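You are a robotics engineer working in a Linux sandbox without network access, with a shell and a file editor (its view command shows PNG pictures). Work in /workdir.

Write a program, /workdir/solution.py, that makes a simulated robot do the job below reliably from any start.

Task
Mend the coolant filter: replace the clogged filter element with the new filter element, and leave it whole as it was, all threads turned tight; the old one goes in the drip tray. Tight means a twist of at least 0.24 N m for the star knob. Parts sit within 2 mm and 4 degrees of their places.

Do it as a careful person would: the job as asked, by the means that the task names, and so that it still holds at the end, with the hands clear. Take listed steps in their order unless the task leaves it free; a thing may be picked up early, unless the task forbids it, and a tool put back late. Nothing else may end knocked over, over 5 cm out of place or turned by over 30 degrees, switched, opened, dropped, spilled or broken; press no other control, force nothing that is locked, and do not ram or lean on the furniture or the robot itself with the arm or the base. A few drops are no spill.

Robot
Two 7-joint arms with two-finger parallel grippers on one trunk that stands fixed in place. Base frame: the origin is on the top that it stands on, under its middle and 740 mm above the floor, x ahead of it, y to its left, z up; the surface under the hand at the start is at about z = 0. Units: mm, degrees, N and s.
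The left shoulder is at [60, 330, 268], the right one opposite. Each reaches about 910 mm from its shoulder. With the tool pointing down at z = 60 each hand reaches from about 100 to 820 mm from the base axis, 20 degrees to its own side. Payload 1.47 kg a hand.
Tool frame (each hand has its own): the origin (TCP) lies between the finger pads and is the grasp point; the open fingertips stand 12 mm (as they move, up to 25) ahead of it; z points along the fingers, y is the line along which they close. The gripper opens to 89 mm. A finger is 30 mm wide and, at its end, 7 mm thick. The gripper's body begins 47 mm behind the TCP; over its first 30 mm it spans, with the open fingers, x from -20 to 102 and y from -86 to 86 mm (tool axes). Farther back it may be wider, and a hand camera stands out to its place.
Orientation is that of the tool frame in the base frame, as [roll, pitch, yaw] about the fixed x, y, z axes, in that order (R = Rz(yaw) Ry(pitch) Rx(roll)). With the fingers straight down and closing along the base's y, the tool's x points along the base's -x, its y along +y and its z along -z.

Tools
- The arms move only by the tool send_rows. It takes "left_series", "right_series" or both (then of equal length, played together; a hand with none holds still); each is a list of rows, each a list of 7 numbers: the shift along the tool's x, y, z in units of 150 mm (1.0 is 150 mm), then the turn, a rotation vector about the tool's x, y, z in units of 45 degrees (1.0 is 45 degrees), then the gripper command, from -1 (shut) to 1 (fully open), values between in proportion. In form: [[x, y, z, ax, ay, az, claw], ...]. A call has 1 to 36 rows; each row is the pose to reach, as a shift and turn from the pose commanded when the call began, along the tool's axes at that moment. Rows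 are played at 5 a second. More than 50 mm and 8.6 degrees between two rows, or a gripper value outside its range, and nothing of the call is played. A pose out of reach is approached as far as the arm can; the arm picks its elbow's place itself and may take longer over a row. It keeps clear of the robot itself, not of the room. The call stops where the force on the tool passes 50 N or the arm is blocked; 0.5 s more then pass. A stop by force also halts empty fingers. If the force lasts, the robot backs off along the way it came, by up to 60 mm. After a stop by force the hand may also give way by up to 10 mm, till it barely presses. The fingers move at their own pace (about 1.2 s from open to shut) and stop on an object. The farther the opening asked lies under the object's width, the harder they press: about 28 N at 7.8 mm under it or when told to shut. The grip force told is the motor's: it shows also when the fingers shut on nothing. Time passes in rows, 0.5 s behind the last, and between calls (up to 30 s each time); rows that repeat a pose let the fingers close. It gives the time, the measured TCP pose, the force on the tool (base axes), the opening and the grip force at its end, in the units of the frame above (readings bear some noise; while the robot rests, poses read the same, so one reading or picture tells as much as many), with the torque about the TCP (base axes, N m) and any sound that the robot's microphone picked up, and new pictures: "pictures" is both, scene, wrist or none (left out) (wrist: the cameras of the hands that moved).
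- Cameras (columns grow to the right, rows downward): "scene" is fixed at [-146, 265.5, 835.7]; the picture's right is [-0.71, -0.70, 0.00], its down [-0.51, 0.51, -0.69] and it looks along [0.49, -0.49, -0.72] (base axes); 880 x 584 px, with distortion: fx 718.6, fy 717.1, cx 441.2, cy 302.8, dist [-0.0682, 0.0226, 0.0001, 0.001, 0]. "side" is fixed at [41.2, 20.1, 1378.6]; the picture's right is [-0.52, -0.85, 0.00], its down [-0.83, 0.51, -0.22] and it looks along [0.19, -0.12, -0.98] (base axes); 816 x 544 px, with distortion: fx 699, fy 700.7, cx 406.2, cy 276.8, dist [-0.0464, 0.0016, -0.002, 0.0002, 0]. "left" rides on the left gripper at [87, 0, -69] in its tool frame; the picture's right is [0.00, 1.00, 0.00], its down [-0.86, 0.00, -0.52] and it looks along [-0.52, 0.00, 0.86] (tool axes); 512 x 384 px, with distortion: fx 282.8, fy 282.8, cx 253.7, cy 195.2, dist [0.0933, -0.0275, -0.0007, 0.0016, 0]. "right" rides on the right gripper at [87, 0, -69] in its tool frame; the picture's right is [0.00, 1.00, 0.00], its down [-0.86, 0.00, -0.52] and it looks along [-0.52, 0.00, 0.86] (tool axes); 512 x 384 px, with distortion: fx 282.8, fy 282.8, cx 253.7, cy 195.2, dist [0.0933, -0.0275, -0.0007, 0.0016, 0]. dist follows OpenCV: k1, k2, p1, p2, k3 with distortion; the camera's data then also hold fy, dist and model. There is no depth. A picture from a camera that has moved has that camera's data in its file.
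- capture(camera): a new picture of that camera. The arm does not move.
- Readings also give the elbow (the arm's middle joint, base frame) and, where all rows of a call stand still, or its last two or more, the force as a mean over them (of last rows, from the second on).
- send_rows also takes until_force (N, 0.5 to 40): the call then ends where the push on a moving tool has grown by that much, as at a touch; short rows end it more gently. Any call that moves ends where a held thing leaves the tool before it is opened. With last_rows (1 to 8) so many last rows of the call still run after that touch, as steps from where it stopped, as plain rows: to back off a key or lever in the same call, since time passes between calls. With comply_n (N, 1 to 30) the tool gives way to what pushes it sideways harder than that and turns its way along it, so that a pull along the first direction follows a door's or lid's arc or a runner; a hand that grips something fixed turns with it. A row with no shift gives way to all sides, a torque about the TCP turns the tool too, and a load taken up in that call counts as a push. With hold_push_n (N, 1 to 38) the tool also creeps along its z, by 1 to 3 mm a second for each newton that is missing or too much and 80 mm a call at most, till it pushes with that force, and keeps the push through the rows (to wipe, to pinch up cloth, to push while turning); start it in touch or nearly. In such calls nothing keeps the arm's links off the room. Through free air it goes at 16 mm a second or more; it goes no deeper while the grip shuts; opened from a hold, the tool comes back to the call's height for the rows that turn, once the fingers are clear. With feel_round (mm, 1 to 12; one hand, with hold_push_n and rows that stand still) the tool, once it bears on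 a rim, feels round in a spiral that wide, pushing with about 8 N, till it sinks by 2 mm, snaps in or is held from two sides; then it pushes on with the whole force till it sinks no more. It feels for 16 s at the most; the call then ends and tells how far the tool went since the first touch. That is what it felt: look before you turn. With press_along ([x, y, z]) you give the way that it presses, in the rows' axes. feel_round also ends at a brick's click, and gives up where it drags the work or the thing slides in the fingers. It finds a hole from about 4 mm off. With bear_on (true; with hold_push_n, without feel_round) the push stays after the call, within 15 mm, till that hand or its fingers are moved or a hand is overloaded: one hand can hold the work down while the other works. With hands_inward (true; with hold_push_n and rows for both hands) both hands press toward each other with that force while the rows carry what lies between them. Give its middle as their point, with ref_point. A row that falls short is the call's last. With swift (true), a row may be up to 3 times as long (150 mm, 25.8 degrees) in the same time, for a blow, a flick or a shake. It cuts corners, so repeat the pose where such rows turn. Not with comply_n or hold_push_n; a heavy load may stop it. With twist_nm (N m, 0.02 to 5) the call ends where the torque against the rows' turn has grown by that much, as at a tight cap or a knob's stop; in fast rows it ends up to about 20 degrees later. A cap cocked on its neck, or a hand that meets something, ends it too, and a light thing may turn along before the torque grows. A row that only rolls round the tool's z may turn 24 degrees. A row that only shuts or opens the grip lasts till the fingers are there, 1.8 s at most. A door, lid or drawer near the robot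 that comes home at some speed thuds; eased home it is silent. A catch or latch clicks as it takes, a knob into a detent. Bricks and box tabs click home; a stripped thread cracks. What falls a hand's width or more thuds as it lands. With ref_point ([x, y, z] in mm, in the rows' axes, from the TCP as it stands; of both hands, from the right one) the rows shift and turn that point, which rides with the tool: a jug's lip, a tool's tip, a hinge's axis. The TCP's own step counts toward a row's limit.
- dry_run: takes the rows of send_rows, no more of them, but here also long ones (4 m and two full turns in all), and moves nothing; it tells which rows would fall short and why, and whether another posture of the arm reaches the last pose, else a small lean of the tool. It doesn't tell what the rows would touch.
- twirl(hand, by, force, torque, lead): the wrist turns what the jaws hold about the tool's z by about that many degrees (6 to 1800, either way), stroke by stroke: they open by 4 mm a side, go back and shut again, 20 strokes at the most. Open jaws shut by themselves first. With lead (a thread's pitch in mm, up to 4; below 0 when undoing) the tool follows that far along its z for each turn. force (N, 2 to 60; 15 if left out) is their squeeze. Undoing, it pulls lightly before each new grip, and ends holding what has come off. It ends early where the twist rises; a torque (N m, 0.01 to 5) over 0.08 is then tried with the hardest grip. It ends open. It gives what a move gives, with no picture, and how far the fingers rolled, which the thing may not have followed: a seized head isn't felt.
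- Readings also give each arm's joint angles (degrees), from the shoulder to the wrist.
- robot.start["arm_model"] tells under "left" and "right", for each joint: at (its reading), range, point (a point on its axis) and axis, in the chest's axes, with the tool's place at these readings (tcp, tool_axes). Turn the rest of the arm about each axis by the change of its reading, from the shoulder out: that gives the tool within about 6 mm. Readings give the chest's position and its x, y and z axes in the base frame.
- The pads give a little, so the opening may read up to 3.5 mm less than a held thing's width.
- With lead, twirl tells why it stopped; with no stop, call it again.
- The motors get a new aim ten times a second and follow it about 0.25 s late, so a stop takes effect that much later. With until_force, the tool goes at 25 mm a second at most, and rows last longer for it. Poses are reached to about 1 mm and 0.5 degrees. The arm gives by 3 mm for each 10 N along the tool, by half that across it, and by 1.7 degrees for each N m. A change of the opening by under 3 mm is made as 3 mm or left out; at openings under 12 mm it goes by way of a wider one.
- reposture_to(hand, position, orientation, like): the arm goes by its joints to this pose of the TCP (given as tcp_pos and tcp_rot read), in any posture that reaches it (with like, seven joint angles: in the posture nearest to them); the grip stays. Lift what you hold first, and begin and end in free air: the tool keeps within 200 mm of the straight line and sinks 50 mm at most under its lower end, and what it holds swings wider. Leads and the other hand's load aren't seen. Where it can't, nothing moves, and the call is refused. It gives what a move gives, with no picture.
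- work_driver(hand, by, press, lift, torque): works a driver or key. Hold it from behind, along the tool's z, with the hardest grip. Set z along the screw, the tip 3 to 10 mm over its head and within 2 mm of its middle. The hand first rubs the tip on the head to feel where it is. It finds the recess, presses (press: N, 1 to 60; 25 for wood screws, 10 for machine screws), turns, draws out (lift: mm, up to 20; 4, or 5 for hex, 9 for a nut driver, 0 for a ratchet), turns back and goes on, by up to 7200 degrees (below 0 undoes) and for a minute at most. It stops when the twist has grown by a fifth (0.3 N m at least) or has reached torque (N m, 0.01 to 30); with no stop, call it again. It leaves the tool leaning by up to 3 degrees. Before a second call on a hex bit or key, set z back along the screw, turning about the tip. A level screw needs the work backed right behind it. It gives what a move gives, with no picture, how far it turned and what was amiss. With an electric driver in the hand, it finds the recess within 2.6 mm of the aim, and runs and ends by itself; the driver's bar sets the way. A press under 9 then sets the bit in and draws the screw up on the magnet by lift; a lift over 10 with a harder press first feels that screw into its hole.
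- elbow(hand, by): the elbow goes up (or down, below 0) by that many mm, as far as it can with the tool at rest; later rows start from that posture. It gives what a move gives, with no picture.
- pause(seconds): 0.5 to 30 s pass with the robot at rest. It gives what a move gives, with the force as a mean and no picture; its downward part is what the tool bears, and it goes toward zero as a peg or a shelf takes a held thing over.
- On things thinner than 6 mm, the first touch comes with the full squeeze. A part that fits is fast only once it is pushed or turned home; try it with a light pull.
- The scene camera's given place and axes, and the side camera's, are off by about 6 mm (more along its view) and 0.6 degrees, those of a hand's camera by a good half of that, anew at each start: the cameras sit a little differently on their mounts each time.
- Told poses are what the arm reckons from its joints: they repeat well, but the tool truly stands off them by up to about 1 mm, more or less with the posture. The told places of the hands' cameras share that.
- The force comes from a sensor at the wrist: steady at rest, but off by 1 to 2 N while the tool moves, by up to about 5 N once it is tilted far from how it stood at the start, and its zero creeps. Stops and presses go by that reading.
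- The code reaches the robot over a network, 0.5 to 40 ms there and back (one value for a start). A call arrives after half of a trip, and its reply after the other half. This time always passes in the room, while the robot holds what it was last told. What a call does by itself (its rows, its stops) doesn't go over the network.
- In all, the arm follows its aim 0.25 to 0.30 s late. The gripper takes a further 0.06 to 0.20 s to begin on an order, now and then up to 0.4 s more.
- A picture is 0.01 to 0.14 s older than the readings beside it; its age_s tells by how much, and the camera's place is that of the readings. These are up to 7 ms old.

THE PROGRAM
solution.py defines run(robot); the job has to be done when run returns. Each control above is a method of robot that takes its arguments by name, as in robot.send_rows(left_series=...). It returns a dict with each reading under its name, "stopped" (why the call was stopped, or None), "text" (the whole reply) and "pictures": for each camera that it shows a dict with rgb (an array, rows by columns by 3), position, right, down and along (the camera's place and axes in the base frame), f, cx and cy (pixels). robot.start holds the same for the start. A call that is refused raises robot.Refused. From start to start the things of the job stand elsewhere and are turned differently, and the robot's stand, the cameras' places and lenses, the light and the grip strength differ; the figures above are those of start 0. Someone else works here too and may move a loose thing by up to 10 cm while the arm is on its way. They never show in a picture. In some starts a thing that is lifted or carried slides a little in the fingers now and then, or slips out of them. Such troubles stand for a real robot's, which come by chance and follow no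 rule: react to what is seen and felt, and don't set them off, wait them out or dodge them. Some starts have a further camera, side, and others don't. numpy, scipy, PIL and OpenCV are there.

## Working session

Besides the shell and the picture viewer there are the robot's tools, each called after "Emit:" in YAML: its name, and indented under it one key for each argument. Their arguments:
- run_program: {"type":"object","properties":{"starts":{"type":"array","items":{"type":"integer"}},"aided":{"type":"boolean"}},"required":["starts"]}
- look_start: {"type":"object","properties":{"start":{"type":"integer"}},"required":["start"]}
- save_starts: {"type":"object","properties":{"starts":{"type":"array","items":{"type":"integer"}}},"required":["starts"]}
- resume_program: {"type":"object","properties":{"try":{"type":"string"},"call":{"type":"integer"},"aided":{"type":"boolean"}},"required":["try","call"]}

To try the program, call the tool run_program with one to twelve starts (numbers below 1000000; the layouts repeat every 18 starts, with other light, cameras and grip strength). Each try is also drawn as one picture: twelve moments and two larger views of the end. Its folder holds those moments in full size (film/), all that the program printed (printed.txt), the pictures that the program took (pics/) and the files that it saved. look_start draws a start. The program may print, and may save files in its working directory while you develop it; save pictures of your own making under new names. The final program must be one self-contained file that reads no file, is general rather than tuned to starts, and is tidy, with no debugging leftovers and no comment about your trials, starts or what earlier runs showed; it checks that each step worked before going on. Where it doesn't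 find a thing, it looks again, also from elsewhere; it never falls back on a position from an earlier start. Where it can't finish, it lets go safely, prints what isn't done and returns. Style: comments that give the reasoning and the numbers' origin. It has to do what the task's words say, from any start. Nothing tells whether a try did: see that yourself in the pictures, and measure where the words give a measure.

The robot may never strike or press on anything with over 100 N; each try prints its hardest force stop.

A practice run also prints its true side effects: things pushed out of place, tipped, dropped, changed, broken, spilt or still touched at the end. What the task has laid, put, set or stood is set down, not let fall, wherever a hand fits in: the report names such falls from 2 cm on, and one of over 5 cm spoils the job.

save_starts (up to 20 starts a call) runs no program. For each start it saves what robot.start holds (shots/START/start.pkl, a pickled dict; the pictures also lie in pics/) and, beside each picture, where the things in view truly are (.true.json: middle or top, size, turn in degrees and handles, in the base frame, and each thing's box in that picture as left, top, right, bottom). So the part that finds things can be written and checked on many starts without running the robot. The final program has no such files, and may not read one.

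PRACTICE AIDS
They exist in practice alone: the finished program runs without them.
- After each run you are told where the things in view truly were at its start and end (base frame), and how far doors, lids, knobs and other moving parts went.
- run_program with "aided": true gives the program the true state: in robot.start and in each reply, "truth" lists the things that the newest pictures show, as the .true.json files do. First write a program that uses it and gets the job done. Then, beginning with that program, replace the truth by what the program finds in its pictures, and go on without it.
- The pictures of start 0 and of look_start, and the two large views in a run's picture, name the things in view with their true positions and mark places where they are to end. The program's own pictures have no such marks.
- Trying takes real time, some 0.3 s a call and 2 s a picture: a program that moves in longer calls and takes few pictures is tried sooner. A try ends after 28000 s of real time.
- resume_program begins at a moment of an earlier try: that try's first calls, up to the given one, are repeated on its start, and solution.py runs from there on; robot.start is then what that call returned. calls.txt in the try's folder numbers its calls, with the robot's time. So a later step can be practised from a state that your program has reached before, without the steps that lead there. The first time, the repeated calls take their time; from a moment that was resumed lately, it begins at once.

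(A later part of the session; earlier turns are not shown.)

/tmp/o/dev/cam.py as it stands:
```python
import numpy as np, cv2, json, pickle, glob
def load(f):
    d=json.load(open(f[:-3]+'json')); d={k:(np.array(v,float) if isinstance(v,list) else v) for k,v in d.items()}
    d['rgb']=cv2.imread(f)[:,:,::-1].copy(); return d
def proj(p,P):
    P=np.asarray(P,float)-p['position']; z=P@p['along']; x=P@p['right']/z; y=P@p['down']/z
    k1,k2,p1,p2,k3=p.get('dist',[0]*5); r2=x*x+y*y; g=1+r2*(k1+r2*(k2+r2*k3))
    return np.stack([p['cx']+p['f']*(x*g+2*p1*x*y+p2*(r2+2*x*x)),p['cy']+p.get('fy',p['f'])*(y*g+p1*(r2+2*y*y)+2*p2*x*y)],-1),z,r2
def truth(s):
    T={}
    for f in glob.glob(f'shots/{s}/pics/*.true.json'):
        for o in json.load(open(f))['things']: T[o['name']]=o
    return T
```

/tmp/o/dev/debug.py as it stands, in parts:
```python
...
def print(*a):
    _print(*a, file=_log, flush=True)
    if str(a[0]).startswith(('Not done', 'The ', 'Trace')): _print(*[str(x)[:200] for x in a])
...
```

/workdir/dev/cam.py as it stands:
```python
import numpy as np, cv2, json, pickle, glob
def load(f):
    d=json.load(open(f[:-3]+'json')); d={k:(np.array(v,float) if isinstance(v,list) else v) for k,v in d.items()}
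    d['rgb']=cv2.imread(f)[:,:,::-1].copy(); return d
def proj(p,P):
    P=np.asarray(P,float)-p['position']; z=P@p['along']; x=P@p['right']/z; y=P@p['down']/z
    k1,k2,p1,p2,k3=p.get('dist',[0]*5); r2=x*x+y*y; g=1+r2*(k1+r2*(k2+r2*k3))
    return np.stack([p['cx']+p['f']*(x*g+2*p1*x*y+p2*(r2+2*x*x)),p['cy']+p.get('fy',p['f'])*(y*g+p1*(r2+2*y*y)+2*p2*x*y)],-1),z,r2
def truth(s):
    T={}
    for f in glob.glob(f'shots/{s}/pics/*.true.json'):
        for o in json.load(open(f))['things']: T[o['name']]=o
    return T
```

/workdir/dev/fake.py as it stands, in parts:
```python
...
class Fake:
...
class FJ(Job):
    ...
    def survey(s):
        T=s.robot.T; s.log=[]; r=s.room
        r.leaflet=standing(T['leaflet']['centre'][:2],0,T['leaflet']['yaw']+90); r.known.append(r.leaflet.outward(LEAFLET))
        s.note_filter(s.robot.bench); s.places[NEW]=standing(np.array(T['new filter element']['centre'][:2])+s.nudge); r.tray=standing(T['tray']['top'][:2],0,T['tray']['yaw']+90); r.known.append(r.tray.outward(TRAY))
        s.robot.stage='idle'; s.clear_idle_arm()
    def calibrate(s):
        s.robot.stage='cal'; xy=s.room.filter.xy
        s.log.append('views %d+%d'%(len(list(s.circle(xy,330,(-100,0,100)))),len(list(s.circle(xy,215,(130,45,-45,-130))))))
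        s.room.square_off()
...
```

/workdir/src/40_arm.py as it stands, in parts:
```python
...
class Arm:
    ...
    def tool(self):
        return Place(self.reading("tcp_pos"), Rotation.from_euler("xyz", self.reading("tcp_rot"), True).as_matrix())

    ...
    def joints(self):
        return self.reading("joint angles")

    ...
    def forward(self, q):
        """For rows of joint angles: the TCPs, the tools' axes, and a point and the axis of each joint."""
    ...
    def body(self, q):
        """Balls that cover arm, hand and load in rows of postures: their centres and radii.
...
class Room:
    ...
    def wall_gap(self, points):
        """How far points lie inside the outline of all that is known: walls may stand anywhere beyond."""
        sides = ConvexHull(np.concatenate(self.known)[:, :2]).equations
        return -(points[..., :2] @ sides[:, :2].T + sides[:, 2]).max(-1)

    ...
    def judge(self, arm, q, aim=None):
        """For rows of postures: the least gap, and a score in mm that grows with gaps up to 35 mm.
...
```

```bash
cd /workdir; cat src/30_vision.py; cat dev/fake.py
```

```text
# ---------------------------------------------------------------------- seeing

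FAR = 3000  # a pixel coordinate well off any picture


class View:
    """A picture with its camera's place; mount corrects that (shift in mm, turn in degrees)."""

    def __init__(self, picture, mount=np.zeros(6)):
        self.picture = picture
        self.hidden = np.zeros(picture["rgb"].shape[:2], np.uint8)
        self.lens = np.array([[picture["f"], 0, picture["cx"]],
                              [0, picture.get("fy", picture["f"]), picture["cy"]], [0, 0, 1]])
        self.dist = np.array(picture.get("dist", np.zeros(5)), float)
        self.remount(mount)
        # The brighter half of any picture is bench, wall or arm, all nearly
        # grey: scaling it to one value takes out brightness and colour cast.
        rgb = picture["rgb"].astype(np.float32)
        light = rgb.sum(2)
        self.rgb = rgb * (np.float32([180, 177, 162]) / np.median(rgb[light >= np.median(light)], axis=0))
        self.darkness = np.full(self.hidden.shape, 85, np.float32)
        self.trust = np.ones(self.hidden.shape, np.float32)
        self.tints = {}

    def remount(self, mount):
        axes = np.array([self.picture[k] for k in ("right", "down", "along")], float).T
        self.camera = Place(np.array(self.picture["position"], float) + axes @ mount[:3], axes @ turn(mount[3:]))

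    def project(self, points):
        """Pixels of points; those behind the camera or far outside its view land off the picture."""
        x, y, z = self.camera.inward(np.atleast_2d(points)).T
        x, y = x / np.maximum(z, 1), y / np.maximum(z, 1)
        k1, k2, p1, p2, k3 = self.dist
        r2 = x * x + y * y
        near = np.minimum(r2, 1.6)
        scale = 1 + near * (k1 + near * (k2 + near * k3))
        u = x * scale + 2 * p1 * x * y + p2 * (near + 2 * x * x)
        v = y * scale + 2 * p2 * x * y + p1 * (near + 2 * y * y)
        pixels = np.c_[u, v] * np.diag(self.lens)[:2] + self.lens[:2, 2]
        return np.where((z > 1)[:, None], np.clip(pixels, -FAR, FAR), -FAR)

    def ground(self, pixel, z):
        """The point at height z that a pixel shows."""
        flat = cv2.undistortPoints(np.float64([[pixel]]), self.lens, self.dist).ravel()
        ray = self.camera.rot @ [flat[0], flat[1], 1]
        return self.camera.pos + ray * (z - self.camera.pos[2]) / min(ray[2], -1e-3)

    def tint(self, colour):
        """For each pixel: by how much it passes the limit for this colour.

        Hue is judged by contrasts between channels, which shade leaves alone.
        Each limit lies midway between the part and whatever comes nearest to
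        it: the blue-grey base plate, the old element's dull cap, the bench.
        Shadows are as dark as the black knob, but they take on the bench's yellow.
        """
        if colour not in self.tints:
            r, g, b = cv2.split(cv2.GaussianBlur(self.rgb, (0, 0), 0.7))

            def over(first, second):
                return (first - second) / (first + second + 14)

            value = np.maximum(np.maximum(r, g), b)
            dark, warm = np.minimum(over(self.darkness, value), 0.15 - over(b, r)), over(g, b)
            black = dark - np.clip(4 * (warm - 0.02), 0, 0.33)
            self.tints = {"blue": over(b, r) - 0.2, "green": over(g, np.maximum(r, b)) - 0.13,
                          "red": over(r, g) - 0.26, "yellow": np.minimum(warm - 0.26, 0.2 - np.abs(over(r, g) - 0.08)),
                          "dark": np.minimum(dark, 0.36 - warm), "black": np.minimum(black, 0.3 - warm),
                          "slate": over(85, value) + over(b, r) + 0.08}
        return self.tints[colour]

    def mask(self, colour):
        return (self.tint(colour) > 0) & (self.hidden == 0)

    def cover(self, *bodies):
        """The pixels inside the outlines of convex bodies."""
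        image = np.zeros_like(self.hidden)
        for points in bodies:
            pixels = self.project(points)
            pixels = pixels[np.abs(pixels).max(1) < FAR]
            if len(pixels) > 2:
                cv2.fillConvexPoly(image, cv2.convexHull(np.int32(pixels * 16)), 1, shift=4)
        return image > 0

    def hide(self, points):
        self.hidden[self.cover(points)] = 1

    def discount(self, points):
        """In front of this body, which is dark itself, only what is a third darker still counts as dark, and counts less."""
        region = cv2.dilate(np.uint8(self.cover(points)), np.ones((5, 5), np.uint8)) > 0
        values = self.rgb[region & (self.hidden == 0)].max(1)
        if len(values) > 50:
            self.darkness[region], self.trust[region] = min(85, 0.67 * np.percentile(values, 60)), 0.25
            self.tints = {}

    def bridge(self, colour):
        """Give a colour also to what lies between its patches, up to 90 pixels apart: an element's length from close by."""
        _, labels, stats, _ = cv2.connectedComponentsWithStats(np.uint8(self.mask(colour)))
        patches = np.uint8((labels > 0) & (stats[labels, cv2.CC_STAT_AREA] >= 12))
        count, groups = cv2.connectedComponents(cv2.dilate(patches, np.ones((91, 91), np.uint8)))
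        for i in range(1, count):
            cv2.fillConvexPoly(self.tints[colour], cv2.convexHull(cv2.findNonZero(patches * (groups == i))), 1)

    def shown(self, pixels):
        """Which pixels lie in the picture and are not hidden."""
        return sample(1 - self.hidden.astype(np.float32), pixels) > 0.99

    def match(self, points, colour):
        """How well a body's outline and the patch of its colour there overlap (0 to 1), and how much of it shows."""
        whole = cv2.contourArea(cv2.convexHull(np.float32(self.project(points))))
        inside = self.cover(points) & (self.hidden == 0)
        if whole < 20 or inside.sum() < 20:
            return 0.0, 0.0
        reach = 2 * int(1 + 0.2 * np.sqrt(whole)) + 1
        around = cv2.dilate(np.uint8(inside), np.ones((reach, reach), np.uint8)) > 0
        patch = self.mask(colour) & around
        return (patch & inside).sum() / (patch | inside).sum(), inside.sum() / whole


def sample(image, pixels):
    grid = np.float32(pixels).reshape(-1, 2)
    rows = np.zeros((-(-len(grid) // 1000) * 1000, 2), np.float32)   # remap takes 32767 a row at most
    rows[:len(grid)] = grid
    values = cv2.remap(image, rows.reshape(-1, 1000, 2), None, cv2.INTER_LINEAR)
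    return values.reshape(len(rows), *image.shape[2:])[:len(grid)].reshape(*np.shape(pixels)[:-1], *image.shape[2:])


def find_leaflet(views):
    """Let the drawings vote for the leaflet's place on a 5 mm grid; None where too few agree."""
    x, y = np.meshgrid(np.arange(-100, 1000, 5.0), np.arange(-700, 800, 5.0), indexing="ij")
    plans = []
    for colour, _, up in DRAWINGS:
        points = np.c_[x.ravel(), y.ravel(), np.full(x.size, 3 + 0.866 * up)]
        seen = [sample(np.float32(v.mask(colour)), v.project(points)).reshape(x.shape) for v in views]
        # Blurring by 8 mm allows for the cameras' errors; the cap keeps one big patch from outvoting the rest.
        plans.append(sum(np.minimum(cv2.GaussianBlur(s, (0, 0), 1.6), 0.25) for s in seen))
    best = (0, 0, None)
    for yaw in range(-90, 91, 2):
        votes = []
        for plan, (_, left, up) in zip(plans, DRAWINGS):
            dx, dy = spin(yaw)[:2, :2] @ [0.5 * up - 91, left] / 5
            votes.append(cv2.warpAffine(plan, np.float32([[1, 0, -dy], [0, 1, -dx]]), plan.shape[::-1]))
        total = np.sqrt(votes).sum(0)
        i = np.unravel_index(total.argmax(), total.shape)
        if total[i] > best[0]:
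            best = (total[i], sum(v[i] > 0.08 for v in votes), standing((x[i], y[i]), 0, yaw))
    return best[2] if best[1] >= 7 else None


def sightings(views, shape, colour, z, allowed):
    """Patches of a colour that have the outline of an upright body at height z, as (match, xy), best first."""
    found = []
    middle = (shape[:, 2].min() + shape[:, 2].max()) / 2
    for view in views:
        count, _, stats, centres = cv2.connectedComponentsWithStats(np.uint8(view.mask(colour)))
        for i in range(1, count):
            xy = view.ground(centres[i], z + middle)[:2]
            if stats[i, cv2.CC_STAT_AREA] >= 25 and np.abs(xy).max() < 1100 and allowed(view, at(xy, z + middle)):
                match, shown = view.match(shape + at(xy, z), colour)
                found.append((match * min(1, shown), xy))
    return sorted(found, key=lambda f: -f[0])


def find_tray(views, allowed):
    """Fit the tray's box to the largest yellow patches; gives (match, place)."""
    best = (0, None)
    for _, xy in sightings(views, ring(62, 15), "yellow", 0, allowed)[:2]:
        def match(x):
            fits = [v.match(standing(x[:2], 0, x[2]).outward(TRAY), "yellow") for v in views]
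            return max(m * min(1, s / 0.7) for m, s in fits)

        # Partly hidden, it also fits fairly well crosswise and off its middle, so each turn is refined by itself.
        for yaw in range(0, 180, 45):
            guess = np.r_[xy, yaw]
            for step, axis in product((16, 16, 8, 8, 4, 2), np.eye(3)):
                guess = max((guess, guess + step * axis, guess - step * axis), key=match)
            best = max(best, (match(guess), standing(guess[:2], 0, guess[2])), key=lambda b: b[0])
    return best


def height_on_rod(views, part, xy):
    """The height of a part's foot, if it is on the rod that stands at xy."""
    def match(z):
        return np.mean([view.match(part.mark + at(xy, z), part.colour)[0] for view in views])

    # The rod and a lamp's glare take up to half of the match; without the part it is 0.3 at most.
    z = max(range(int(part.seat) - 6, ROD_TOP + 6, 2), key=match)
    return z if match(z) > 0.42 else None


def find_pose(views, part, xy, floor):
    """How a part lies near xy, from its silhouettes seen from several sides; gives (match, place).

    floor(point) is the height of what it would rest on.
    """
    size, sights = np.hypot(part.radius, part.height / 2), []
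    for view in views:
        patch = view.cover(drum(size + 15, 0, 2 * size + 6) + at(xy, 0)) & view.mask(part.colour)
        if patch.sum() > 30:
            sights.append((view, patch, view.trust * (view.hidden == 0)))
    if len(sights) < 2:
        return 0.0, None

    def place(x):
        """x: its middle, how far it floats over the floor, its tilt and the bearing of that."""
        rot = spin(x[4]) @ turn([0, x[3], 0])
        low = (part.solid @ rot[2]).min()
        return Place(at(x[:2] - (rot @ part.middle)[:2], floor(at(x, 0)) + x[2] - low), rot)

    def misfit(x):
        pose, matches = place(x), []
        for view, patch, trust in sights:
            inside = view.cover(*(pose.outward(piece) for piece in part.pieces))
            matches.append(trust[inside & patch].sum() / trust[inside | patch].sum())
        # To float, or to lean on something, is possible but unlikely.
        return 0.002 * x[2] ** 2 + min(0.004 * np.abs(np.subtract(part.rests, pose.tilt)).min(), 0.05) - np.mean(matches)

    middle = np.mean([view.ground(np.argwhere(patch).mean(0)[::-1], size / 2)[:2] for view, patch, _ in sights], axis=0)
    fits = []
    for tilt in (*part.rests, 25, 70, 115, 155):
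        x = min((np.r_[middle, 0, tilt, way] for way in range(0, 360, 30)), key=misfit)
        for scale in (1, 0.4):
            simplex = x + scale * np.r_[np.zeros((1, 5)), np.diag([8, 8, 3, 15, 30])]
            x = minimize(misfit, x, method="Nelder-Mead", options={"initial_simplex": simplex, "maxfev": 70}).x
        fits.append((-misfit(x), place(x)))
    match, pose = max(fits, key=lambda f: f[0])
    flipped = pose * Place(2 * part.middle, turn([0, 180, 0]))
    if part is HOUSING:
        # Its outline is the same either way round, but only its closed end shows the rod's hole.
        top, foot = (hole_contrast(views, end) for end in (pose, flipped))
        pose = pose if top > foot else flipped
    if part is COLLAR:
        # Flat or on its rim it has much the same silhouettes; but on its rim, under half of a flat one's outline finds an edge.
        level = floor(at(middle, 0))
        foot, share = fit(lambda x: [(view, part.mark, standing(x, x[2]), part.colour) for view, _, _ in sights],
                          at(middle, level), np.array([10, 10, 4]), (10, 5, 2))
        pose = standing(foot, level) if share > 0.6 else pose
    return match, flipped if part.reversible and pose.tilt > 90 else pose


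def hole_contrast(views, place):
    """How much the middle of the housing's top differs from the ring round it; a middling value if it faces no camera."""
    contrasts = []
    for view in views:
        sight = place.inward(view.camera.pos) - 2 * HOUSING.middle
        hole, around = (view.project(place.outward(ring(radius, HOUSING.height))) for radius in (2, 12))
        if sight[2] > 0.35 * np.linalg.norm(sight) and view.shown(around).all():
            inner, outer = sample(view.rgb, hole).mean(0), np.median(sample(view.rgb, around), axis=0)
            contrasts.append(np.abs(inner - outer).sum() / outer.sum())
    return np.mean(contrasts) if contrasts else 0.15


def outline(view, shape, place):
    """Points of a body that lie on its outline in a view, with the outline's outward normals."""
    if shape is KNOB.mark:
        # The star is not convex: flanks that face the camera show their lower edge, the others their upper one.
        lower, upper = np.split(shape, 2)
        outward = np.cross(np.roll(lower, -1, 0) - np.roll(lower, 1, 0), [0, 0, 0.1])
        facing = ((place.inward(view.camera.pos) - lower) * outward).sum(1) > 0
        points = np.where(facing[:, None], lower, upper)
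        here, ahead, out = (view.project(place.outward(points + d)) for d in (0, np.cross([0, 0, 1], outward), outward))
        normals = (ahead - here)[:, ::-1] * [1, -1]
        normals *= np.sign((normals * (out - here)).sum(1, keepdims=True))
        return points, normals / (np.linalg.norm(normals, axis=1, keepdims=True) + 1e-9)
    pixels = view.project(place.outward(shape))
    hull = ConvexHull(pixels, qhull_options="QJ").vertices
    points, normals = [], []
    for i, j in zip(hull, np.roll(hull, -1)):
        along = pixels[j] - pixels[i]
        length = np.hypot(*along)
        # A long stretch is a true edge only on a box or up a cylinder's side; elsewhere it bridges a hollow.
        true_edge = len(shape) == 8 or np.hypot(*(shape[j] - shape[i])[:2]) < 2.6
        if length > 0.05 and true_edge:
            n = int(min(length, 600) / 4) + 1
            points += [shape[i] + (shape[j] - shape[i]) * (k + 0.5) / n for k in range(n)]
            normals += [np.array([along[1], -along[0]]) / length] * n
    return np.reshape(points, (-1, 3)), np.reshape(normals, (-1, 2))


def edges(view, shape, place, colour, reach):
    """Seek a body's outline within reach pixels: the points found, their normals and pixels, and how many were sought."""
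    points, normals = outline(view, shape, place)
    if len(points) == 0:
        return points, normals, normals, 0
    steps = np.arange(-reach - 4, reach + 4.1, 0.5)
    lines = view.project(place.outward(points))[:, None] + steps[:, None] * normals[:, None]
    tint, rgb = np.clip(sample(view.tint(colour), lines), -0.4, 0.3), sample(view.rgb, lines)
    shown = view.shown(lines)
    keep, pixels = [], []
    for i in range(len(points)):
        # The steepest fall of the tint, from a value near the limit or over it.
        drop = (tint[i, 5:-11] - tint[i, 11:-5]) * (tint[i, 4:-12] > -0.15)
        k = 8 + int(np.argmax(drop * (1 - 0.3 * np.abs(steps[8:-8]) / reach)))
        if drop[k - 8] < 0.09 or not shown[i, k - 6:k + 7].all():
            continue
        # The edge lies where the colour is halfway from that inside to that outside.
        inner, outer = rgb[i, k - 6:k - 3].mean(0), rgb[i, k + 4:k + 7].mean(0)
        mix = (rgb[i, k - 4:k + 5] - outer) @ (inner - outer) / max(((inner - outer) ** 2).sum(), 1)
        keep.append(i)
        pixels.append(lines[i, k] + normals[i] * 0.5 * (np.clip(mix, -0.1, 1.1).sum() - 4.5))
    return points[keep], normals[keep], np.reshape(pixels, (-1, 2)), shown[:, len(steps) // 2].sum()


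def fit(scene, start, spread, reaches=(8, 4, 2), first=None):
    """Fit parameters to outlines.

    scene(x) lists (view, shape, place, colour) for the parameters x; spread
    says how far each is expected to lie from start.  Gives x and the share of
    the visible outline that ends within a pixel of an edge.
    """
    start = np.array(start, float)
    x = start if first is None else first
    for reach in reaches:
        found = [edges(*item, reach) for item in scene(x)]
        if sum(len(f[0]) for f in found) < 10:
            return x, 0.0

        def misses(y):
            return np.concatenate([((view.project(place.outward(points)) - pixels) * normals).sum(1)
                                   for (view, _, place, _), (points, normals, pixels, _) in zip(scene(y), found)])

        def costs(y):
            # Cauchy's loss, so that edges of other things count for little.
            miss = misses(y) / (0.2 * reach)
            return np.r_[np.sign(miss) * np.sqrt(np.log1p(miss ** 2)), 2 * (y - start) / spread]

        x = least_squares(costs, x, max_nfev=12).x
    return x, (np.abs(misses(x)) < 1).sum() / max(sum(f[3] for f in found), 20)


# kinematics-only stand-in for testing the planner on all layouts
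exec(open('dev/common.py').read())
from cam import truth
import os
class Refused(Exception): pass
class Fake:
    Refused=Refused
    def __init__(s,n):
        s.start=pickle.load(open(f'shots/{n}/start.pkl','rb')); s.T=truth(n); s.job=None; s.wall=(999,''); s.stage=''; s.j7=0; s.short=0; s.strokes=[]; s.feet=[]
        T=s.T; s.F=np.array(T['filter housing']['centre'][:2]); s.bench=standing(s.F,0,T['filter housing']['yaw']+90)
    gap=(999,''); moves=0
    def track(s,arm,qs,fly=False):
        c,r=arm.body(np.atleast_2d(qs)); p=s.bench.inward(c)
        if fly: s.gap=min(s.gap,(round(s.job.room.judge(arm,qs)[0].min()),s.stage,qs[0].round().tolist(),qs[-1].round().tolist()))
        g=np.stack([490-p[...,0]-r,665+p[...,1]-r]); i=np.unravel_index(g.argmin(),g.shape); s.wall=min(s.wall,(round(g.min()),s.stage,'BR'[i[0]],int(i[2]),np.atleast_2d(qs)[i[1]].round().astype(int).tolist()))
    def out(s,arm,q):
        pos,rot,_,_=arm.forward(q[None]); h=arm.hand
        return {h+'_elbow':[0,0,0],h+'_joint angles':q,h+'_tcp_pos':pos[0],h+'_tcp_rot':Rotation.from_matrix(rot[0]).as_euler('xyz',True),'stopped':None}
    def reposture_to(s,hand,position,orientation,like):
        s.moves+=1; arm=s.job.arm if hand=='right' else s.job.idle; s.track(arm,np.linspace(arm.joints,like,10),True)
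        if arm.load:
            p,R,_,_=arm.forward(np.linspace(arm.joints,like,6)); s.feet+=[(Place(a,b)*arm.load[1]).outward(arm.load[0].solid)[:,2].min() for a,b in zip(p,R)]
        return s.out(arm,np.array(like))
    def send_rows(s,right_series,**k):
        arm=s.job.arm; t0=arm.tool; q=arm.joints[None]
        r=right_series[-1]
        if np.abs(r[:3]).max()<0.01 and np.abs(r[3:5]).max()<0.01: q=q+np.eye(7)[6]*r[5]*45; right_series=[]
        for r in right_series[3::8]+right_series[-1:]:
            t=t0*Place(np.array(r[:3])*150,turn(np.array(r[3:6])*45)); q,ok=arm.solve([t],q)
            if not ok[0]: s.short+=1; print('short',s.stage,q.round())
            s.track(arm,q)
        o=s.out(arm,q[0]); op=(r[6]+1)*44.5
        o['right_opening']=op if op>1 else (s.job.target.width if s.job.target not in s.job.places or s.job.places[s.job.target].tilt<40 else 2*s.job.target.radius) if not arm.load else arm.opening; o['right_torque']=[0,0,.5]; o['right_wrist_force']=[0,0,0]
        return o
    def twirl(s,**k):
        s.n=getattr(s,'n',0)+1
        return {'stopped':'it has come off' if s.n%6==0 else None,'right_opening':35,'fingers rolled':360}
class FJ(Job):
    def look(s): return None
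    def measure(s,view,part,guess,spread): return guess
    def spot(s,view,part): return True
    rolled=0
    def on_thread(s): return s.rolled<2016 or s.arm.load
    def strokes(s,way,**k):
        for n,(s.rolled,_) in enumerate(super().strokes(way)):
            if s.rolled>=2016: s.robot.strokes.append((n,round(s.arm.joints[6]))); s.arm.send([[0,0,0,0,0,-35*way]])
            if os.environ.get("V"): print(n,s.rolled,s.arm.joints.round(),s.roll_room(way),s.roll_room(-way))
            yield s.rolled,s.rolled>=2016
    def tighten(s): return True
    def note_rod(s,view): pass
    def note_tray(s,views): return True
    def seen_on_rod(s,views,part): s.places[part]=standing(s.room.filter.xy,part.seat); return True
    def lower(s,tool,clear=0): s.arm.move(tool); return 0
    def reach_for(s,part): s.target=part; s.robot.stage='pick '+part.name; return super().reach_for(part)
    def bring_over(s,*a,**k):
        s.robot.stage='carry '+s.arm.load[0].name
        t=super().bring_over(*a,**k); place=t*s.arm.load[1]; s.log.append('%s(%d,%d)%s'%(s.arm.load[0].name.split()[-1][:2],*place.xy,'' if abs(t.rot[2,2])>.99 else 'L')); return t
    def survey(s):
        T=s.robot.T; s.log=[]; r=s.room
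        r.leaflet=standing(T['leaflet']['centre'][:2],0,T['leaflet']['yaw']+90); r.known.append(r.leaflet.outward(LEAFLET))
        s.note_filter(s.robot.bench); s.places[NEW]=standing(np.array(T['new filter element']['centre'][:2])+s.nudge); r.tray=standing(T['tray']['top'][:2],0,T['tray']['yaw']+90); r.known.append(r.tray.outward(TRAY))
        s.robot.stage='idle'; s.clear_idle_arm()
    def calibrate(s):
        s.robot.stage='cal'; xy=s.room.filter.xy
        s.log.append('views %d+%d'%(len(list(s.circle(xy,330,(-100,0,100)))),len(list(s.circle(xy,215,(130,45,-45,-130))))))
        s.room.square_off()
if __name__=='__main__':
  for n in map(int,sys.argv[1:]):
    t=time.time(); rb=Fake(n); j=FJ(rb); rb.job=j; j.nudge=np.zeros(2)
    try: list(j.work()); r='ok'
    except Trouble as e: r='FAIL %s at %s'%(e,rb.stage)
    print(n,r,'wall',rb.wall[:4],'gap',rb.gap[:2] if rb.gap[0]<12 else '','short',rb.short,'moves',rb.moves,'strokes',rb.strokes,'feet n%d hi%d mean %.0f min %.0f max %.0f'%(len(rb.feet)/6,(np.array(rb.feet)>70).sum()/6,np.mean(rb.feet),min(rb.feet),max(rb.feet)),' '.join(j.log[:6]+[x for x in j.log[6:] if 'L' in x]),round(time.time()-t))
```

```bash
cd /workdir; cat dev/common.py; ls /tmp/o; nproc; (python3 dev/fake.py 14 | tail -3) ; cd /tmp/o && cat dev/common.py | head -20
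```

```text
import sys,time,pickle,glob; sys.path.insert(0,'dev'); sys.path.insert(0,'.')
exec(''.join(open(f).read() for f in sorted(glob.glob('/workdir/src/*.py'))))
from cam import load
from montage import montage
from ov import overlay
np.set_printoptions(precision=2,suppress=True,linewidth=190)
CAM=Place(np.array([87,0,-69.]),np.array([[0,1,0],[-.8572,0,-.515],[-.515,0,.8572]]).T)
def toolof(p): return Place(p['position'],np.array([p['right'],p['down'],p['along']]).T)*CAM.inverse()
class FA:
    def __init__(s,p,op): s.tool=toolof(p); s.opening=op; s.load=None
def vw(run,n,op,m):
    p=load(f'runs/{run}/pics/{n:03d}_right.png'); return Job.masked(type('J',(),{'mount':m}),p,FA(p,op))
dev
montage.py
shots
2
  Trying again, because the knob does not come to the end of its thread.
  Trying again, because the knob does not come to the end of its thread.
14 FAIL the knob does not come to the end of its thread at carry star knob wall (-10, 'cal', 'R', 5) gap (8, 'pick pressure plate') short 0 moves 216 strokes [(33, 83), (33, 163), (34, 163), (35, 163), (36, 163), (37, 163), (38, 163), (39, 163), (40, 163), (41, 163), (42, 163), (43, 163), (44, 163), (45, 163), (46, 163), (47, 163), (48, 163), (49, 163), (50, 163), (51, 163), (52, 163), (53, 163), (54, 163), (55, 163), (56, 163), (57, 163), (58, 163), (59, 163), (33, 90), (33, 164), (34, 164), (35, 164), (36, 164), (37, 164), (38, 164), (39, 164), (40, 164), (41, 164), (42, 164), (43, 164), (44, 164), (45, 164), (46, 164), (47, 164), (48, 164), (49, 164), (50, 164), (51, 164), (52, 164), (53, 164), (54, 164), (55, 164), (56, 164), (57, 164), (58, 164), (59, 164), (33, 90), (33, 164), (34, 164), (35, 164), (36, 164), (37, 164), (38, 164), (39, 164), (40, 164), (41, 164), (42, 164), (43, 164), (44, 164), (45, 164), (46, 164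), (47, 164), (48, 164), (49, 164), (50, 164), (51, 164), (52, 164), (53, 164), (54, 164), (55, 164), (56, 164), (57, 164), (58, 164), (59, 164), (33, 90), (33, 164), (34, 164), (35, 164), (36, 164), (37, 164), (38, 164), (39, 164), (40, 164), (41, 164), (42, 164), (43, 164), (44, 164), (45, 164), (46, 164), (47, 164), (48, 164), (49, 164), (50, 164), (51, 164), (52, 164), (53, 164), (54, 164), (55, 164), (56, 164), (57, 164), (58, 164), (59, 164), (33, 90), (33, 164), (34, 164), (35, 164), (36, 164), (37, 164), (38, 164), (39, 164), (40, 164), (41, 164), (42, 164), (43, 164), (44, 164), (45, 164), (46, 164), (47, 164), (48, 164), (49, 164), (50, 164), (51, 164), (52, 164), (53, 164), (54, 164), (55, 164), (56, 164), (57, 164), (58, 164), (59, 164), (33, 90), (33, 164), (34, 164), (35, 164), (36, 164), (37, 164), (38, 164), (39, 164), (40, 164), (41, 164), (42, 164), (43, 164), (44, 164), (45, 164), (46, 164), (47, 164), (48, 164), (49, 164), (50, 164), (51, 164), (52, 164), (53, 164), (54, 164), (55, 164), (56, 164), (57, 164), (58, 164), (59, 164), (33, 90), (33, 164), (34, 164), (35, 164), (36, 164), (37, 164), (38, 164), (39, 164), (40, 164), (41, 164), (42, 164), (43, 164), (44, 164), (45, 164), (46, 164), (47, 164), (48, 164), (49, 164), (50, 164), (51, 164), (52, 164), (53, 164), (54, 164), (55, 164), (56, 164), (57, 164), (58, 164), (59, 164), (33, 90), (33, 164), (34, 164), (35, 164), (36, 164), (37, 164), (38, 164), (39, 164), (40, 164), (41, 164), (42, 164), (43, 164), (44, 164), (45, 164), (46, 164), (47, 164), (48, 164), (49, 164), (50, 164), (51, 164), (52, 164), (53, 164), (54, 164), (55, 164), (56, 164), (57, 164), (58, 164), (59, 164), (33, 90), (33, 164), (34, 164), (35, 164), (36, 164), (37, 164), (38, 164), (39, 164), (40, 164), (41, 164), (42, 164),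 (43, 164), (44, 164), (45, 164), (46, 164), (47, 164), (48, 164), (49, 164), (50, 164), (51, 164), (52, 164), (53, 164), (54, 164), (55, 164), (56, 164), (57, 164), (58, 164), (59, 164), (33, 90), (33, 164), (34, 164), (35, 164), (36, 164), (37, 164), (38, 164), (39, 164), (40, 164), (41, 164), (42, 164), (43, 164), (44, 164), (45, 164), (46, 164), (47, 164), (48, 164), (49, 164), (50, 164), (51, 164), (52, 164), (53, 164), (54, 164), (55, 164), (56, 164), (57, 164), (58, 164), (59, 164)] feet n107 hi36 mean 70 min 23 max 158 views 0+4 kn(320,-150) co(260,-160) ho(370,-210) pl(320,-410) el(270,-286) el(80,190)L 39
import sys,time,pickle,glob; sys.path.insert(0,'dev'); sys.path.insert(0,'.')
exec(''.join(open(f).read() for f in sorted(glob.glob('/workdir/old/src_v6/*.py'))))
from cam import load
from montage import montage
from ov import overlay
np.set_printoptions(precision=2,suppress=True,linewidth=190)
CAM=Place(np.array([87,0,-69.]),np.array([[0,1,0],[-.8572,0,-.515],[-.515,0,.8572]]).T)
def toolof(p): return Place(p['position'],np.array([p['right'],p['down'],p['along']]).T)*CAM.inverse()
class FA:
    def __init__(s,p,op): s.tool=toolof(p); s.opening=op; s.load=None
def vw(run,n,op,m):
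    p=load(f'runs/{run}/pics/{n:03d}_right.png'); return Job.masked(type('J',(),{'mount':m}),p,FA(p,op))
```

```bash
cd /workdir; cat > dev/t_views.py <<'E'
exec(open('dev/fake.py').read().split("if __name__")[0])
for n in map(int,sys.argv[1:]):
    rb=Fake(n); j=FJ(rb); rb.job=j; j.nudge=np.zeros(2)
    j.survey()
    oc,ot=j.room.choose,j.room.travel
    def ch(*a,**k):
        try:
            t,q=oc(*a,**k); c,r=j.arm.body(q[None]); print('  chosen',t.pos.round(),q.round(),'wall',(j.room.wall_gap(c)-r).min().round()); return t,q
        except NoRoom as e: print('  choose:',e); raise
    def tr(*a):
        try: return ot(*a)
        except NoRoom as e: print('  travel:',e); raise
    j.room.choose,j.room.travel=ch,tr
    j.calibrate(); print(n,j.log,rb.wall)
E
python3 dev/t_views.py 14; cp dev/t_views.py /tmp/o/dev/; cd /tmp/o; python3 dev/t_views.py 14
```

```text
  chosen [ 80. 190. 330.] [149.  22. -75.  89.  21.  85.  85.] wall 25.0
  travel: the right arm finds no free way
  chosen [ 80. 190. 330.] [149.  22. -75.  89.  21.  85.   5.] wall 24.0
  travel: the right arm finds no free way
  chosen [ 80. 190. 330.] [149.  22. -75.  89.  21.  85. -95.] wall 24.0
  travel: the right arm finds no free way
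  chosen [ 77. 110. 215.] [  88.   -5.    0.  124.   -0.   60. -110.] wall 54.0
  chosen [ 77. 110. 215.] [ 62.  -5.  25. 124.   3.  60. -47.] wall 31.0
  chosen [ 77. 110. 215.] [ 62.  -5.  25. 124.   3.  60.  43.] wall 31.0
  chosen [ 80. 190. 215.] [ 88.  10.   0. 107.  -0.  63. 130.] wall 54.0
14 ['views 0+4'] (-10, 'cal', 'R', 5, [27, -35, 13, 141, 13, 72, -9])
  chosen [ 80. 190. 330.] [149.  22. -75.  89.  21.  85.  85.] wall 25.0
  chosen [ 80. 190. 330.] [149.  22. -75.  89.  21.  85.   5.] wall 24.0
  chosen [ 80. 190. 330.] [149.  22. -75.  89.  21.  85. -95.] wall 24.0
  chosen [ 78. 150. 215.] [ 160.   10.  -75.  116.   11.   62. -158.] wall 19.0
  chosen [ 78. 150. 215.] [160.  10. -75. 116.  11.  62. -73.] wall 19.0
  chosen [ 78. 150. 215.] [160.  10. -75. 116.  11.  62.  17.] wall 19.0
  chosen [ 80. 190. 215.] [133.  15. -50. 106.  13.  64. 121.] wall 36.0
14 ['views 3+4'] (-2, 'cal', 'R', 5, [22, -37, 17, 148, 45, 75, 112])
```

```bash
cd /workdir; cat > dev/t_route.py <<'E'
exec(open('dev/fake.py').read().split("if __name__")[0])
for n in map(int,sys.argv[1:]):
    rb=Fake(n); j=FJ(rb); rb.job=j; j.nudge=np.zeros(2)
    orr=j.room.route
    def ro(arm,goal):
        try: w=orr(arm,goal)
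        except NoRoom as e: print('  ',e); raise
        if len(w)>2:
            q=np.concatenate([np.linspace(a,b,9) for a,b in zip(w,w[1:])])
            print(arm.hand,arm.forward(w)[0].round().tolist(),'gap',j.room.judge(arm,q)[0].min().round())
        return w
    j.room.route=ro
    j.survey(); print('idle',j.idle.tool.pos.round(),j.idle.joints.round(),'right',j.arm.tool.pos.round(), 'filter',j.room.filter.xy,j.room.filter.yaw,'leaflet',j.room.leaflet.xy,'tray',j.room.tray.xy)
    j.calibrate(); print(n,j.log,rb.wall)
E
python3 dev/t_route.py 14; cp dev/t_route.py /tmp/o/dev/; cd /tmp/o; python3 dev/t_route.py 14
```

```text
idle [230.  36. 540.] [ 60. -12.   0.  75.   0. 116.   0.] right [ 326. -330.  357.] filter [ 80. 190.] 0.0 leaflet [314. 316.] tray [ 270. -286.]
   the right arm finds no free way
   the right arm finds no free way
   the right arm finds no free way
right [[326.0, -330.0, 357.0], [187.0, -145.0, 389.0], [282.0, -82.0, 218.0], [77.0, 110.0, 215.0]] gap 11.0
right [[77.0, 110.0, 215.0], [12.0, 121.0, 215.0], [43.0, 120.0, 215.0], [80.0, 190.0, 215.0]] gap 25.0
14 ['views 0+4'] (-10, 'cal', 'R', 5, [27, -35, 13, 141, 13, 72, -9])
idle [230.  36. 540.] [ 60. -12.   0.  75.   0. 116.   0.] right [ 326. -330.  357.] filter [ 80. 190.] 0.0 leaflet [314. 316.] tray [ 270. -286.]
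right [[326.0, -330.0, 357.0], [186.0, -143.0, 233.0], [147.0, 121.0, 77.0], [80.0, 190.0, 330.0]] gap 9.0
right [[80.0, 190.0, 330.0], [-21.0, 142.0, 280.0], [26.0, 168.0, 326.0], [80.0, 190.0, 330.0]] gap 16.0
right [[80.0, 190.0, 330.0], [-35.0, 139.0, 414.0], [2.0, 147.0, 416.0], [78.0, 150.0, 215.0]] gap 24.0
right [[78.0, 150.0, 215.0], [70.0, 136.0, 201.0], [113.0, 139.0, 185.0], [78.0, 150.0, 215.0]] gap 27.0
right [[78.0, 150.0, 215.0], [158.0, 57.0, 139.0], [185.0, 77.0, 134.0], [78.0, 150.0, 215.0]] gap 27.0
right [[78.0, 150.0, 215.0], [148.0, 93.0, 144.0], [155.0, 206.0, 162.0], [80.0, 190.0, 215.0]] gap 27.0
14 ['views 3+4'] (-2, 'cal', 'R', 5, [22, -37, 17, 148, 45, 75, 112])
```

Emit:
look_start:
  start: 14

```text
time_s: 0.0
left_tcp_pos: [357.9, 159.2, 382.7]
left_tcp_rot: [180.0, 0.0, 180.0]
left_wrist_force: [0.2, 0.1, 0.0]
left_torque: [-0.01, 0.03, 0.0]
left_opening: 88.8
left_grasp_force: 0.1
left_joint angles: [67.3, -29.0, -26.7, 115.1, -12.6, 91.2, -136.7]
left_elbow: [42.8, 431.9, 547.0]
right_tcp_pos: [326.1, -330.3, 357.3]
right_tcp_rot: [-179.9, 0.0, 179.9]
right_wrist_force: [0.0, 0.0, 0.0]
right_torque: [0.0, 0.0, 0.0]
right_opening: 88.8
right_grasp_force: 0.0
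right_joint angles: [-49.1, -49.9, 28.2, 129.1, 21.2, 96.7, 152.7]
right_elbow: [-48.1, -167.2, 492.2]
chest position: [-0.2, 0.1, 267.9]
chest axes: [[1.0, 0.0, 0.0], [0.0, 1.0, 0.0], [0.0, 0.0, 1.0]]
pictures: runs/071_start14/pics/000_scene.png, runs/071_start14/pics/000_right.png, runs/071_start14/pics/000_left.png, runs/071_start14/pics/000_side.png
```

View /workdir/runs/071_start14/pics/000_side.png

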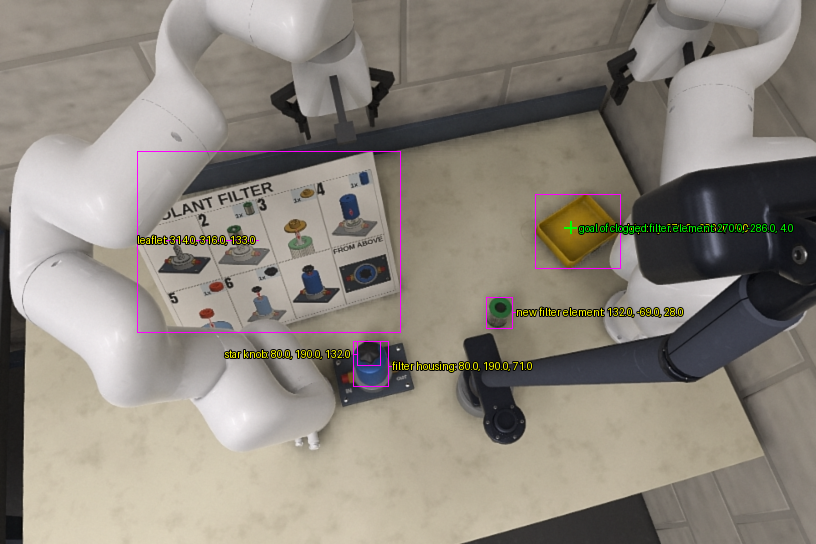

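```bash
cd /workdir; ls runs | tail -30; cat dev/debug.py dev/inject.py dev/brief.sh
```

```text
064_start130
065_start2700
065_start2719
065_start2738
065_start2757
065_start2776
065_start2795
065_start2814
065_start2833
065_start2852
065_start2871
065_start2890
065_start2909
066_start2928
066_start2947
066_start2966
066_start2985
066_start3004
066_start3023
066_start3042
066_start3061
066_start3080
066_start3099
066_start3118
066_start3137
067_start2966
068_start2966
069_start2966
070_start2966
071_start14


# ======== development logging only
import functools, traceback, time as _time
np.set_printoptions(precision=1, suppress=True, linewidth=200)
_G = {'depth': 0, 'job': None}
_print, _log = print, open('log.txt', 'w')
def print(*a):
    _print(*a, file=_log, flush=True)
    if str(a[0]).startswith(('Not done', 'The ', 'Trace')): _print(*[str(x)[:200] for x in a])
def _fmt(v):
    if isinstance(v, Part): return v.name.split()[-1].upper() if v not in (OLD, NEW) else ('OLD' if v is OLD else 'NEW')
    if isinstance(v, Place):
        return 'P(%.1f %.1f %.1f y%.0f t%.1f)' % (*v.pos, v.yaw, np.degrees(np.arccos(min(1, abs(v.rot[2, 2])))))
    if isinstance(v, (View, Arm)): return ''
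    if isinstance(v, (float, np.floating)): return '%.2f' % v
    if isinstance(v, np.ndarray) and v.size > 4: return '..'
    if isinstance(v, (tuple, list)): return '(' + ' '.join(_fmt(x) for x in v[:4]) + ')' if len(v) < 7 else '..'
    return str(v)[:90]
def _truth(only=None):
    r = _G['job'].arm.readings
    return ' '.join('%s%s/%s/%s' % (t['name'].replace('filter ', '')[:9], [int(c) for c in t['centre']], int(t['yaw']), t.get('tilt')) for t in r.get('truth', []) if 'centre' in t and 'leaf' not in t['name'] and (only is None or only(t)))
def _trace(cls, name, before=False, extra=None):
    if not hasattr(cls, name): return
    f = getattr(cls, name)
    @functools.wraps(f)
    def g(self, *a, **k):
        if isinstance(self, Job): _G['job'] = self
        pad = ' ' * _G['depth']
        if before: print(pad + '>', name, *[_fmt(x) for x in a], 'call', _G.get('n', 0))
        _G['depth'] += 1
        try: r = f(self, *a, **k)
        except Exception as e:
            print(pad + '!', name, type(e).__name__, str(e)[:150]); raise
        finally: _G['depth'] -= 1
        if not before or extra: print(pad + name, *[_fmt(x) for x in a], '=', _fmt(r), extra(self, r, a) if extra else '')
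        return r
    setattr(cls, name, g)
_call = Arm.call
def _logged(self, control, **k):
    _G['n'] = _G.get('n', 0) + 1
    try: r = _call(self, control, **k)
    except self.robot.Refused as e:
        print('   REFUSED', control, str(e)[:200]); raise
    if 'tw' in _G: _G['tw'].append(float(self.reading('torque')[2]))
    x = [l for l in self.readings['text'].split('\n') if not l.startswith(('left_', 'right_', 'chest', 'time_s', 'right joints', 'left joints', 'stopped', 'truth', 'head pan', 'stops so far')) and 'picture' not in l]
    for t in self.readings.get('truth', []) if k.get('pictures') else []:
        if 'centre' in t and 'leaf' not in t['name']:
            old = _G.setdefault('seen', {}).get(t['name'])
            held = self.load and np.linalg.norm(self.tool.pos - t['centre']) < 60
            _G['seen'][t['name']] = None if held else np.array(t['centre'])
            if not held and (old is None or np.linalg.norm(old - t['centre']) > 3): print('      SEEN' if old is None else '      MOVED', t['name'], t['centre'], 'tilt', t.get('tilt'), old)
    if r or x or control == 'twirl' or control == 'elbow' or 'hold_push_n' in k:
        print(' ' * _G['depth'] + '#%d' % _G['n'], control, 't%.0f' % self.readings['time_s'], _fmt(self.tool), 'op', self.opening, 'F', self.reading('wrist_force'), (r or '').replace('(right hand): the force on the tool changed by as much as was asked', 'TOUCH').split('; the commanded')[0][:150], str(x)[:200] if x else '', self.joints.round().astype(int) if control in ('twirl', 'elbow') else '')
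    return r
Arm.call = _logged
for n in ('pick', 'park', 'discard', 'thread', 'unscrew', 'screw_on', 'tighten', 'start_thread'): _trace(Job, n, True)
_trace(Job, 'survey', True, lambda j, r, a: _fmt(j.room.filter) + _fmt(j.room.tray) + _fmt(j.places.get(NEW)) + _fmt(j.room.leaflet))
_trace(Job, 'calibrate', True, lambda j, r, a: _fmt(j.room.filter) + str(j.mount.round(2).tolist()) + _fmt(j.places[KNOB]))
_KEY = {KNOB: 'knob', COLLAR: 'collar', HOUSING: 'housing', PLATE: 'pressure', OLD: 'clogged', NEW: 'new'}
_trace(Job, 'locate', True, lambda j, r, a: _fmt(j.places[a[0]]) + ' mid %s az %.0f TRUE ' % (j.places[a[0]].outward(a[0].middle), bearing(j.places[a[0]].rot[:, 2])) + _truth(lambda t: _KEY[a[0]] in t['name']))
_trace(Job, 'reach_for', False, lambda j, r, a: _fmt(j.places[a[0]]) + ' q' + str(j.arm.joints.round().astype(int)) + ' lean %.0f' % bearing(-j.arm.tool.rot[2, [2, 0]]))
_trace(Job, 'bring_over', False, lambda j, r, a: ' q' + str(j.arm.joints.round().astype(int)))
_trace(Job, 'seen_on_rod', False, lambda j, r, a: _fmt(j.places.get(a[1])))
for n in ('lower', 'let_go'): _trace(Job, n)
_fp = find_pose
def find_pose(views, part, xy, floor):
    import pickle
    r = _fp(views, part, xy, floor); j = _G['job']
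    t = [t for t in j.arm.readings.get('truth', []) if _KEY[part] in t['name'] and 'centre' in t]
    _G['k'] = _G.get('k', 0) + 1
    pickle.dump(dict(views=[(dict(v.picture), v.hidden, v.darkness.astype(np.uint8)) for v in views], mount=j.mount, part=_fmt(part), xy=xy, truth=t, filter=(j.room.filter.pos, j.room.filter.rot), tray=(j.room.tray.pos, j.room.tray.rot)), open('pose%d.pkl' % _G['k'], 'wb'))
    print('   find_pose', _G['k'], len(views), 'views', xy, _fmt(r), ('holes %.2f %.2f' % tuple(hole_contrast(views, p) for p in (r[1], r[1] * Place(2 * part.middle, turn([0, 180, 0]))))) if part is HOUSING and r[1] else '')
    return r
_ms = Job.measure
def _measure(self, view, part, guess, spread):
    r = _ms(self, view, part, guess, spread)
    if spread == 3: print('   lastlook', _fmt(part), 'match %.2f' % view.match(guess.outward(part.mark), part.colour)[0], 'shift', r and (r.xy - guess.xy))
    return r
Job.measure = _measure
_tg = Job.tighten
def _tighten(self):
    _G['tw'] = []
    try: return _tg(self)
    finally: print('   twists', [round(float(np.mean(_G['tw'][i:i + 6])), 2) for i in range(0, len(_G['tw']), 6)], _G['tw'][-6:], 'op', self.arm.opening); del _G['tw']
Job.tighten = _tighten
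_st = Job.strokes
def _strokes(self, way, **k):
    for rolled, stopped in _st(self, way, **k):
        print('   stroke', _G['n'], 't%.0f' % self.arm.readings['time_s'], int(rolled), _fmt(self.arm.tool), 'op', self.arm.opening, 'F', self.arm.reading('wrist_force'), 'Tz', self.arm.reading('torque')[2], self.arm.joints.round().astype(int), (stopped or '')[:60])
        yield rolled, stopped
Job.strokes = _strokes
_as = Arm.assume
_mv = Arm.move
def _move_logged(self, *a, **k):
    r = _mv(self, *a, **k); _G['q'] = self.joints, self.reading('elbow'), self.tool.pos
    return r
Arm.move = _move_logged
def _assume_logged(self, q):
    _as(self, q)
    if self.load:
        low = (self.tool * self.load[1]).outward(self.load[0].solid)[:, 2].min()
        print('     carry t%.0f' % self.readings['time_s'], self.tool.xy.round(), 'dq %.0f del %.0f dp %.0f' % (np.abs(self.joints - _G['q'][0]).max(), np.linalg.norm(self.reading('elbow') - _G['q'][1]), np.linalg.norm(self.tool.pos - _G['q'][2])), 'foot %.0f' % low)
Arm.assume = _assume_logged
_run = run
def run(robot):
    t = _time.process_time()
    try: _run(robot)
    except Exception: traceback.print_exc(); print(traceback.format_exc()[-1500:])
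    print('cpu', round(_time.process_time() - t))
_nr = Job.note_rod
def _note_rod(self, view):
    old, m, p = self.room.filter.xy.copy(), self.mount.copy(), self.places[KNOB].xy
    _nr(self, view)
    res = [(t.xy - self.room.filter.xy) @ t.rot[:2, 1] for t in self.grips]
    print('ROD cal', old, 'felt', self.room.filter.xy, 'seen', p, 'bias(tool)', ((view.camera.rot @ (m - self.mount)[:3]) @ self.grips[0].rot) * 0 + (m - self.mount)[:3] @ np.array([[0,1,0],[-.857,0,-.515],[-.515,0,.857]]), 'res %.2f' % np.std(res), len(res))
Job.note_rod = _note_rod

# ======== development only: let parts fall on purpose, to exercise the recovery
_assume = Arm.assume
def _inj(self, q):
    rng = _G.setdefault('rng', np.random.default_rng(int(self.robot.start['pictures']['scene']['rgb'].sum())))
    _assume(self, q)
    if self.load and _G.get('inj', 0) < INJ_MAX and _G.get('n', 0) > _G.get('next', 0) and rng.random() < INJ_P:
        _G['inj'] = _G.get('inj', 0) + 1; _G['next'] = _G['n'] + 70
        load, self.load = self.load, None
        print('INJ', _fmt(load[0]), _fmt(self.tool))
        tilt = rng.choice([-1, 1]) * rng.uniform(5, 30)
        rows = [[0, 0, -2 * k, 0, tilt * k / 5, 0] for k in range(1, 6)]
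        self.send(rows); self.asked = self.gripped + 8; self.send([np.zeros(6)] * 2)
        self.asked = 0; self.send([[0, 0, 0, 0, -tilt * k / 5, 0] for k in range(1, 6)])
        self.load = load
        self.send([np.zeros(6)])
INJ_MAX, INJ_P = 3, 0.13
Arm.assume = _inj
#!/bin/bash
# troubles of a run in brief
for d in "$@"; do f=$d/log.txt; [ -f $f ] || f=$d/printed.txt; echo "== $d"; grep -E "^ *(! [a-z_]+ |locate|   find_pose|   REFUSED|Not done|Traceback|INJ)|left the tool|force on the tool passed|blocked" $f | grep -vE "^! pick" | cut -c1-${W:-170} | head -${N:-30}; done
```

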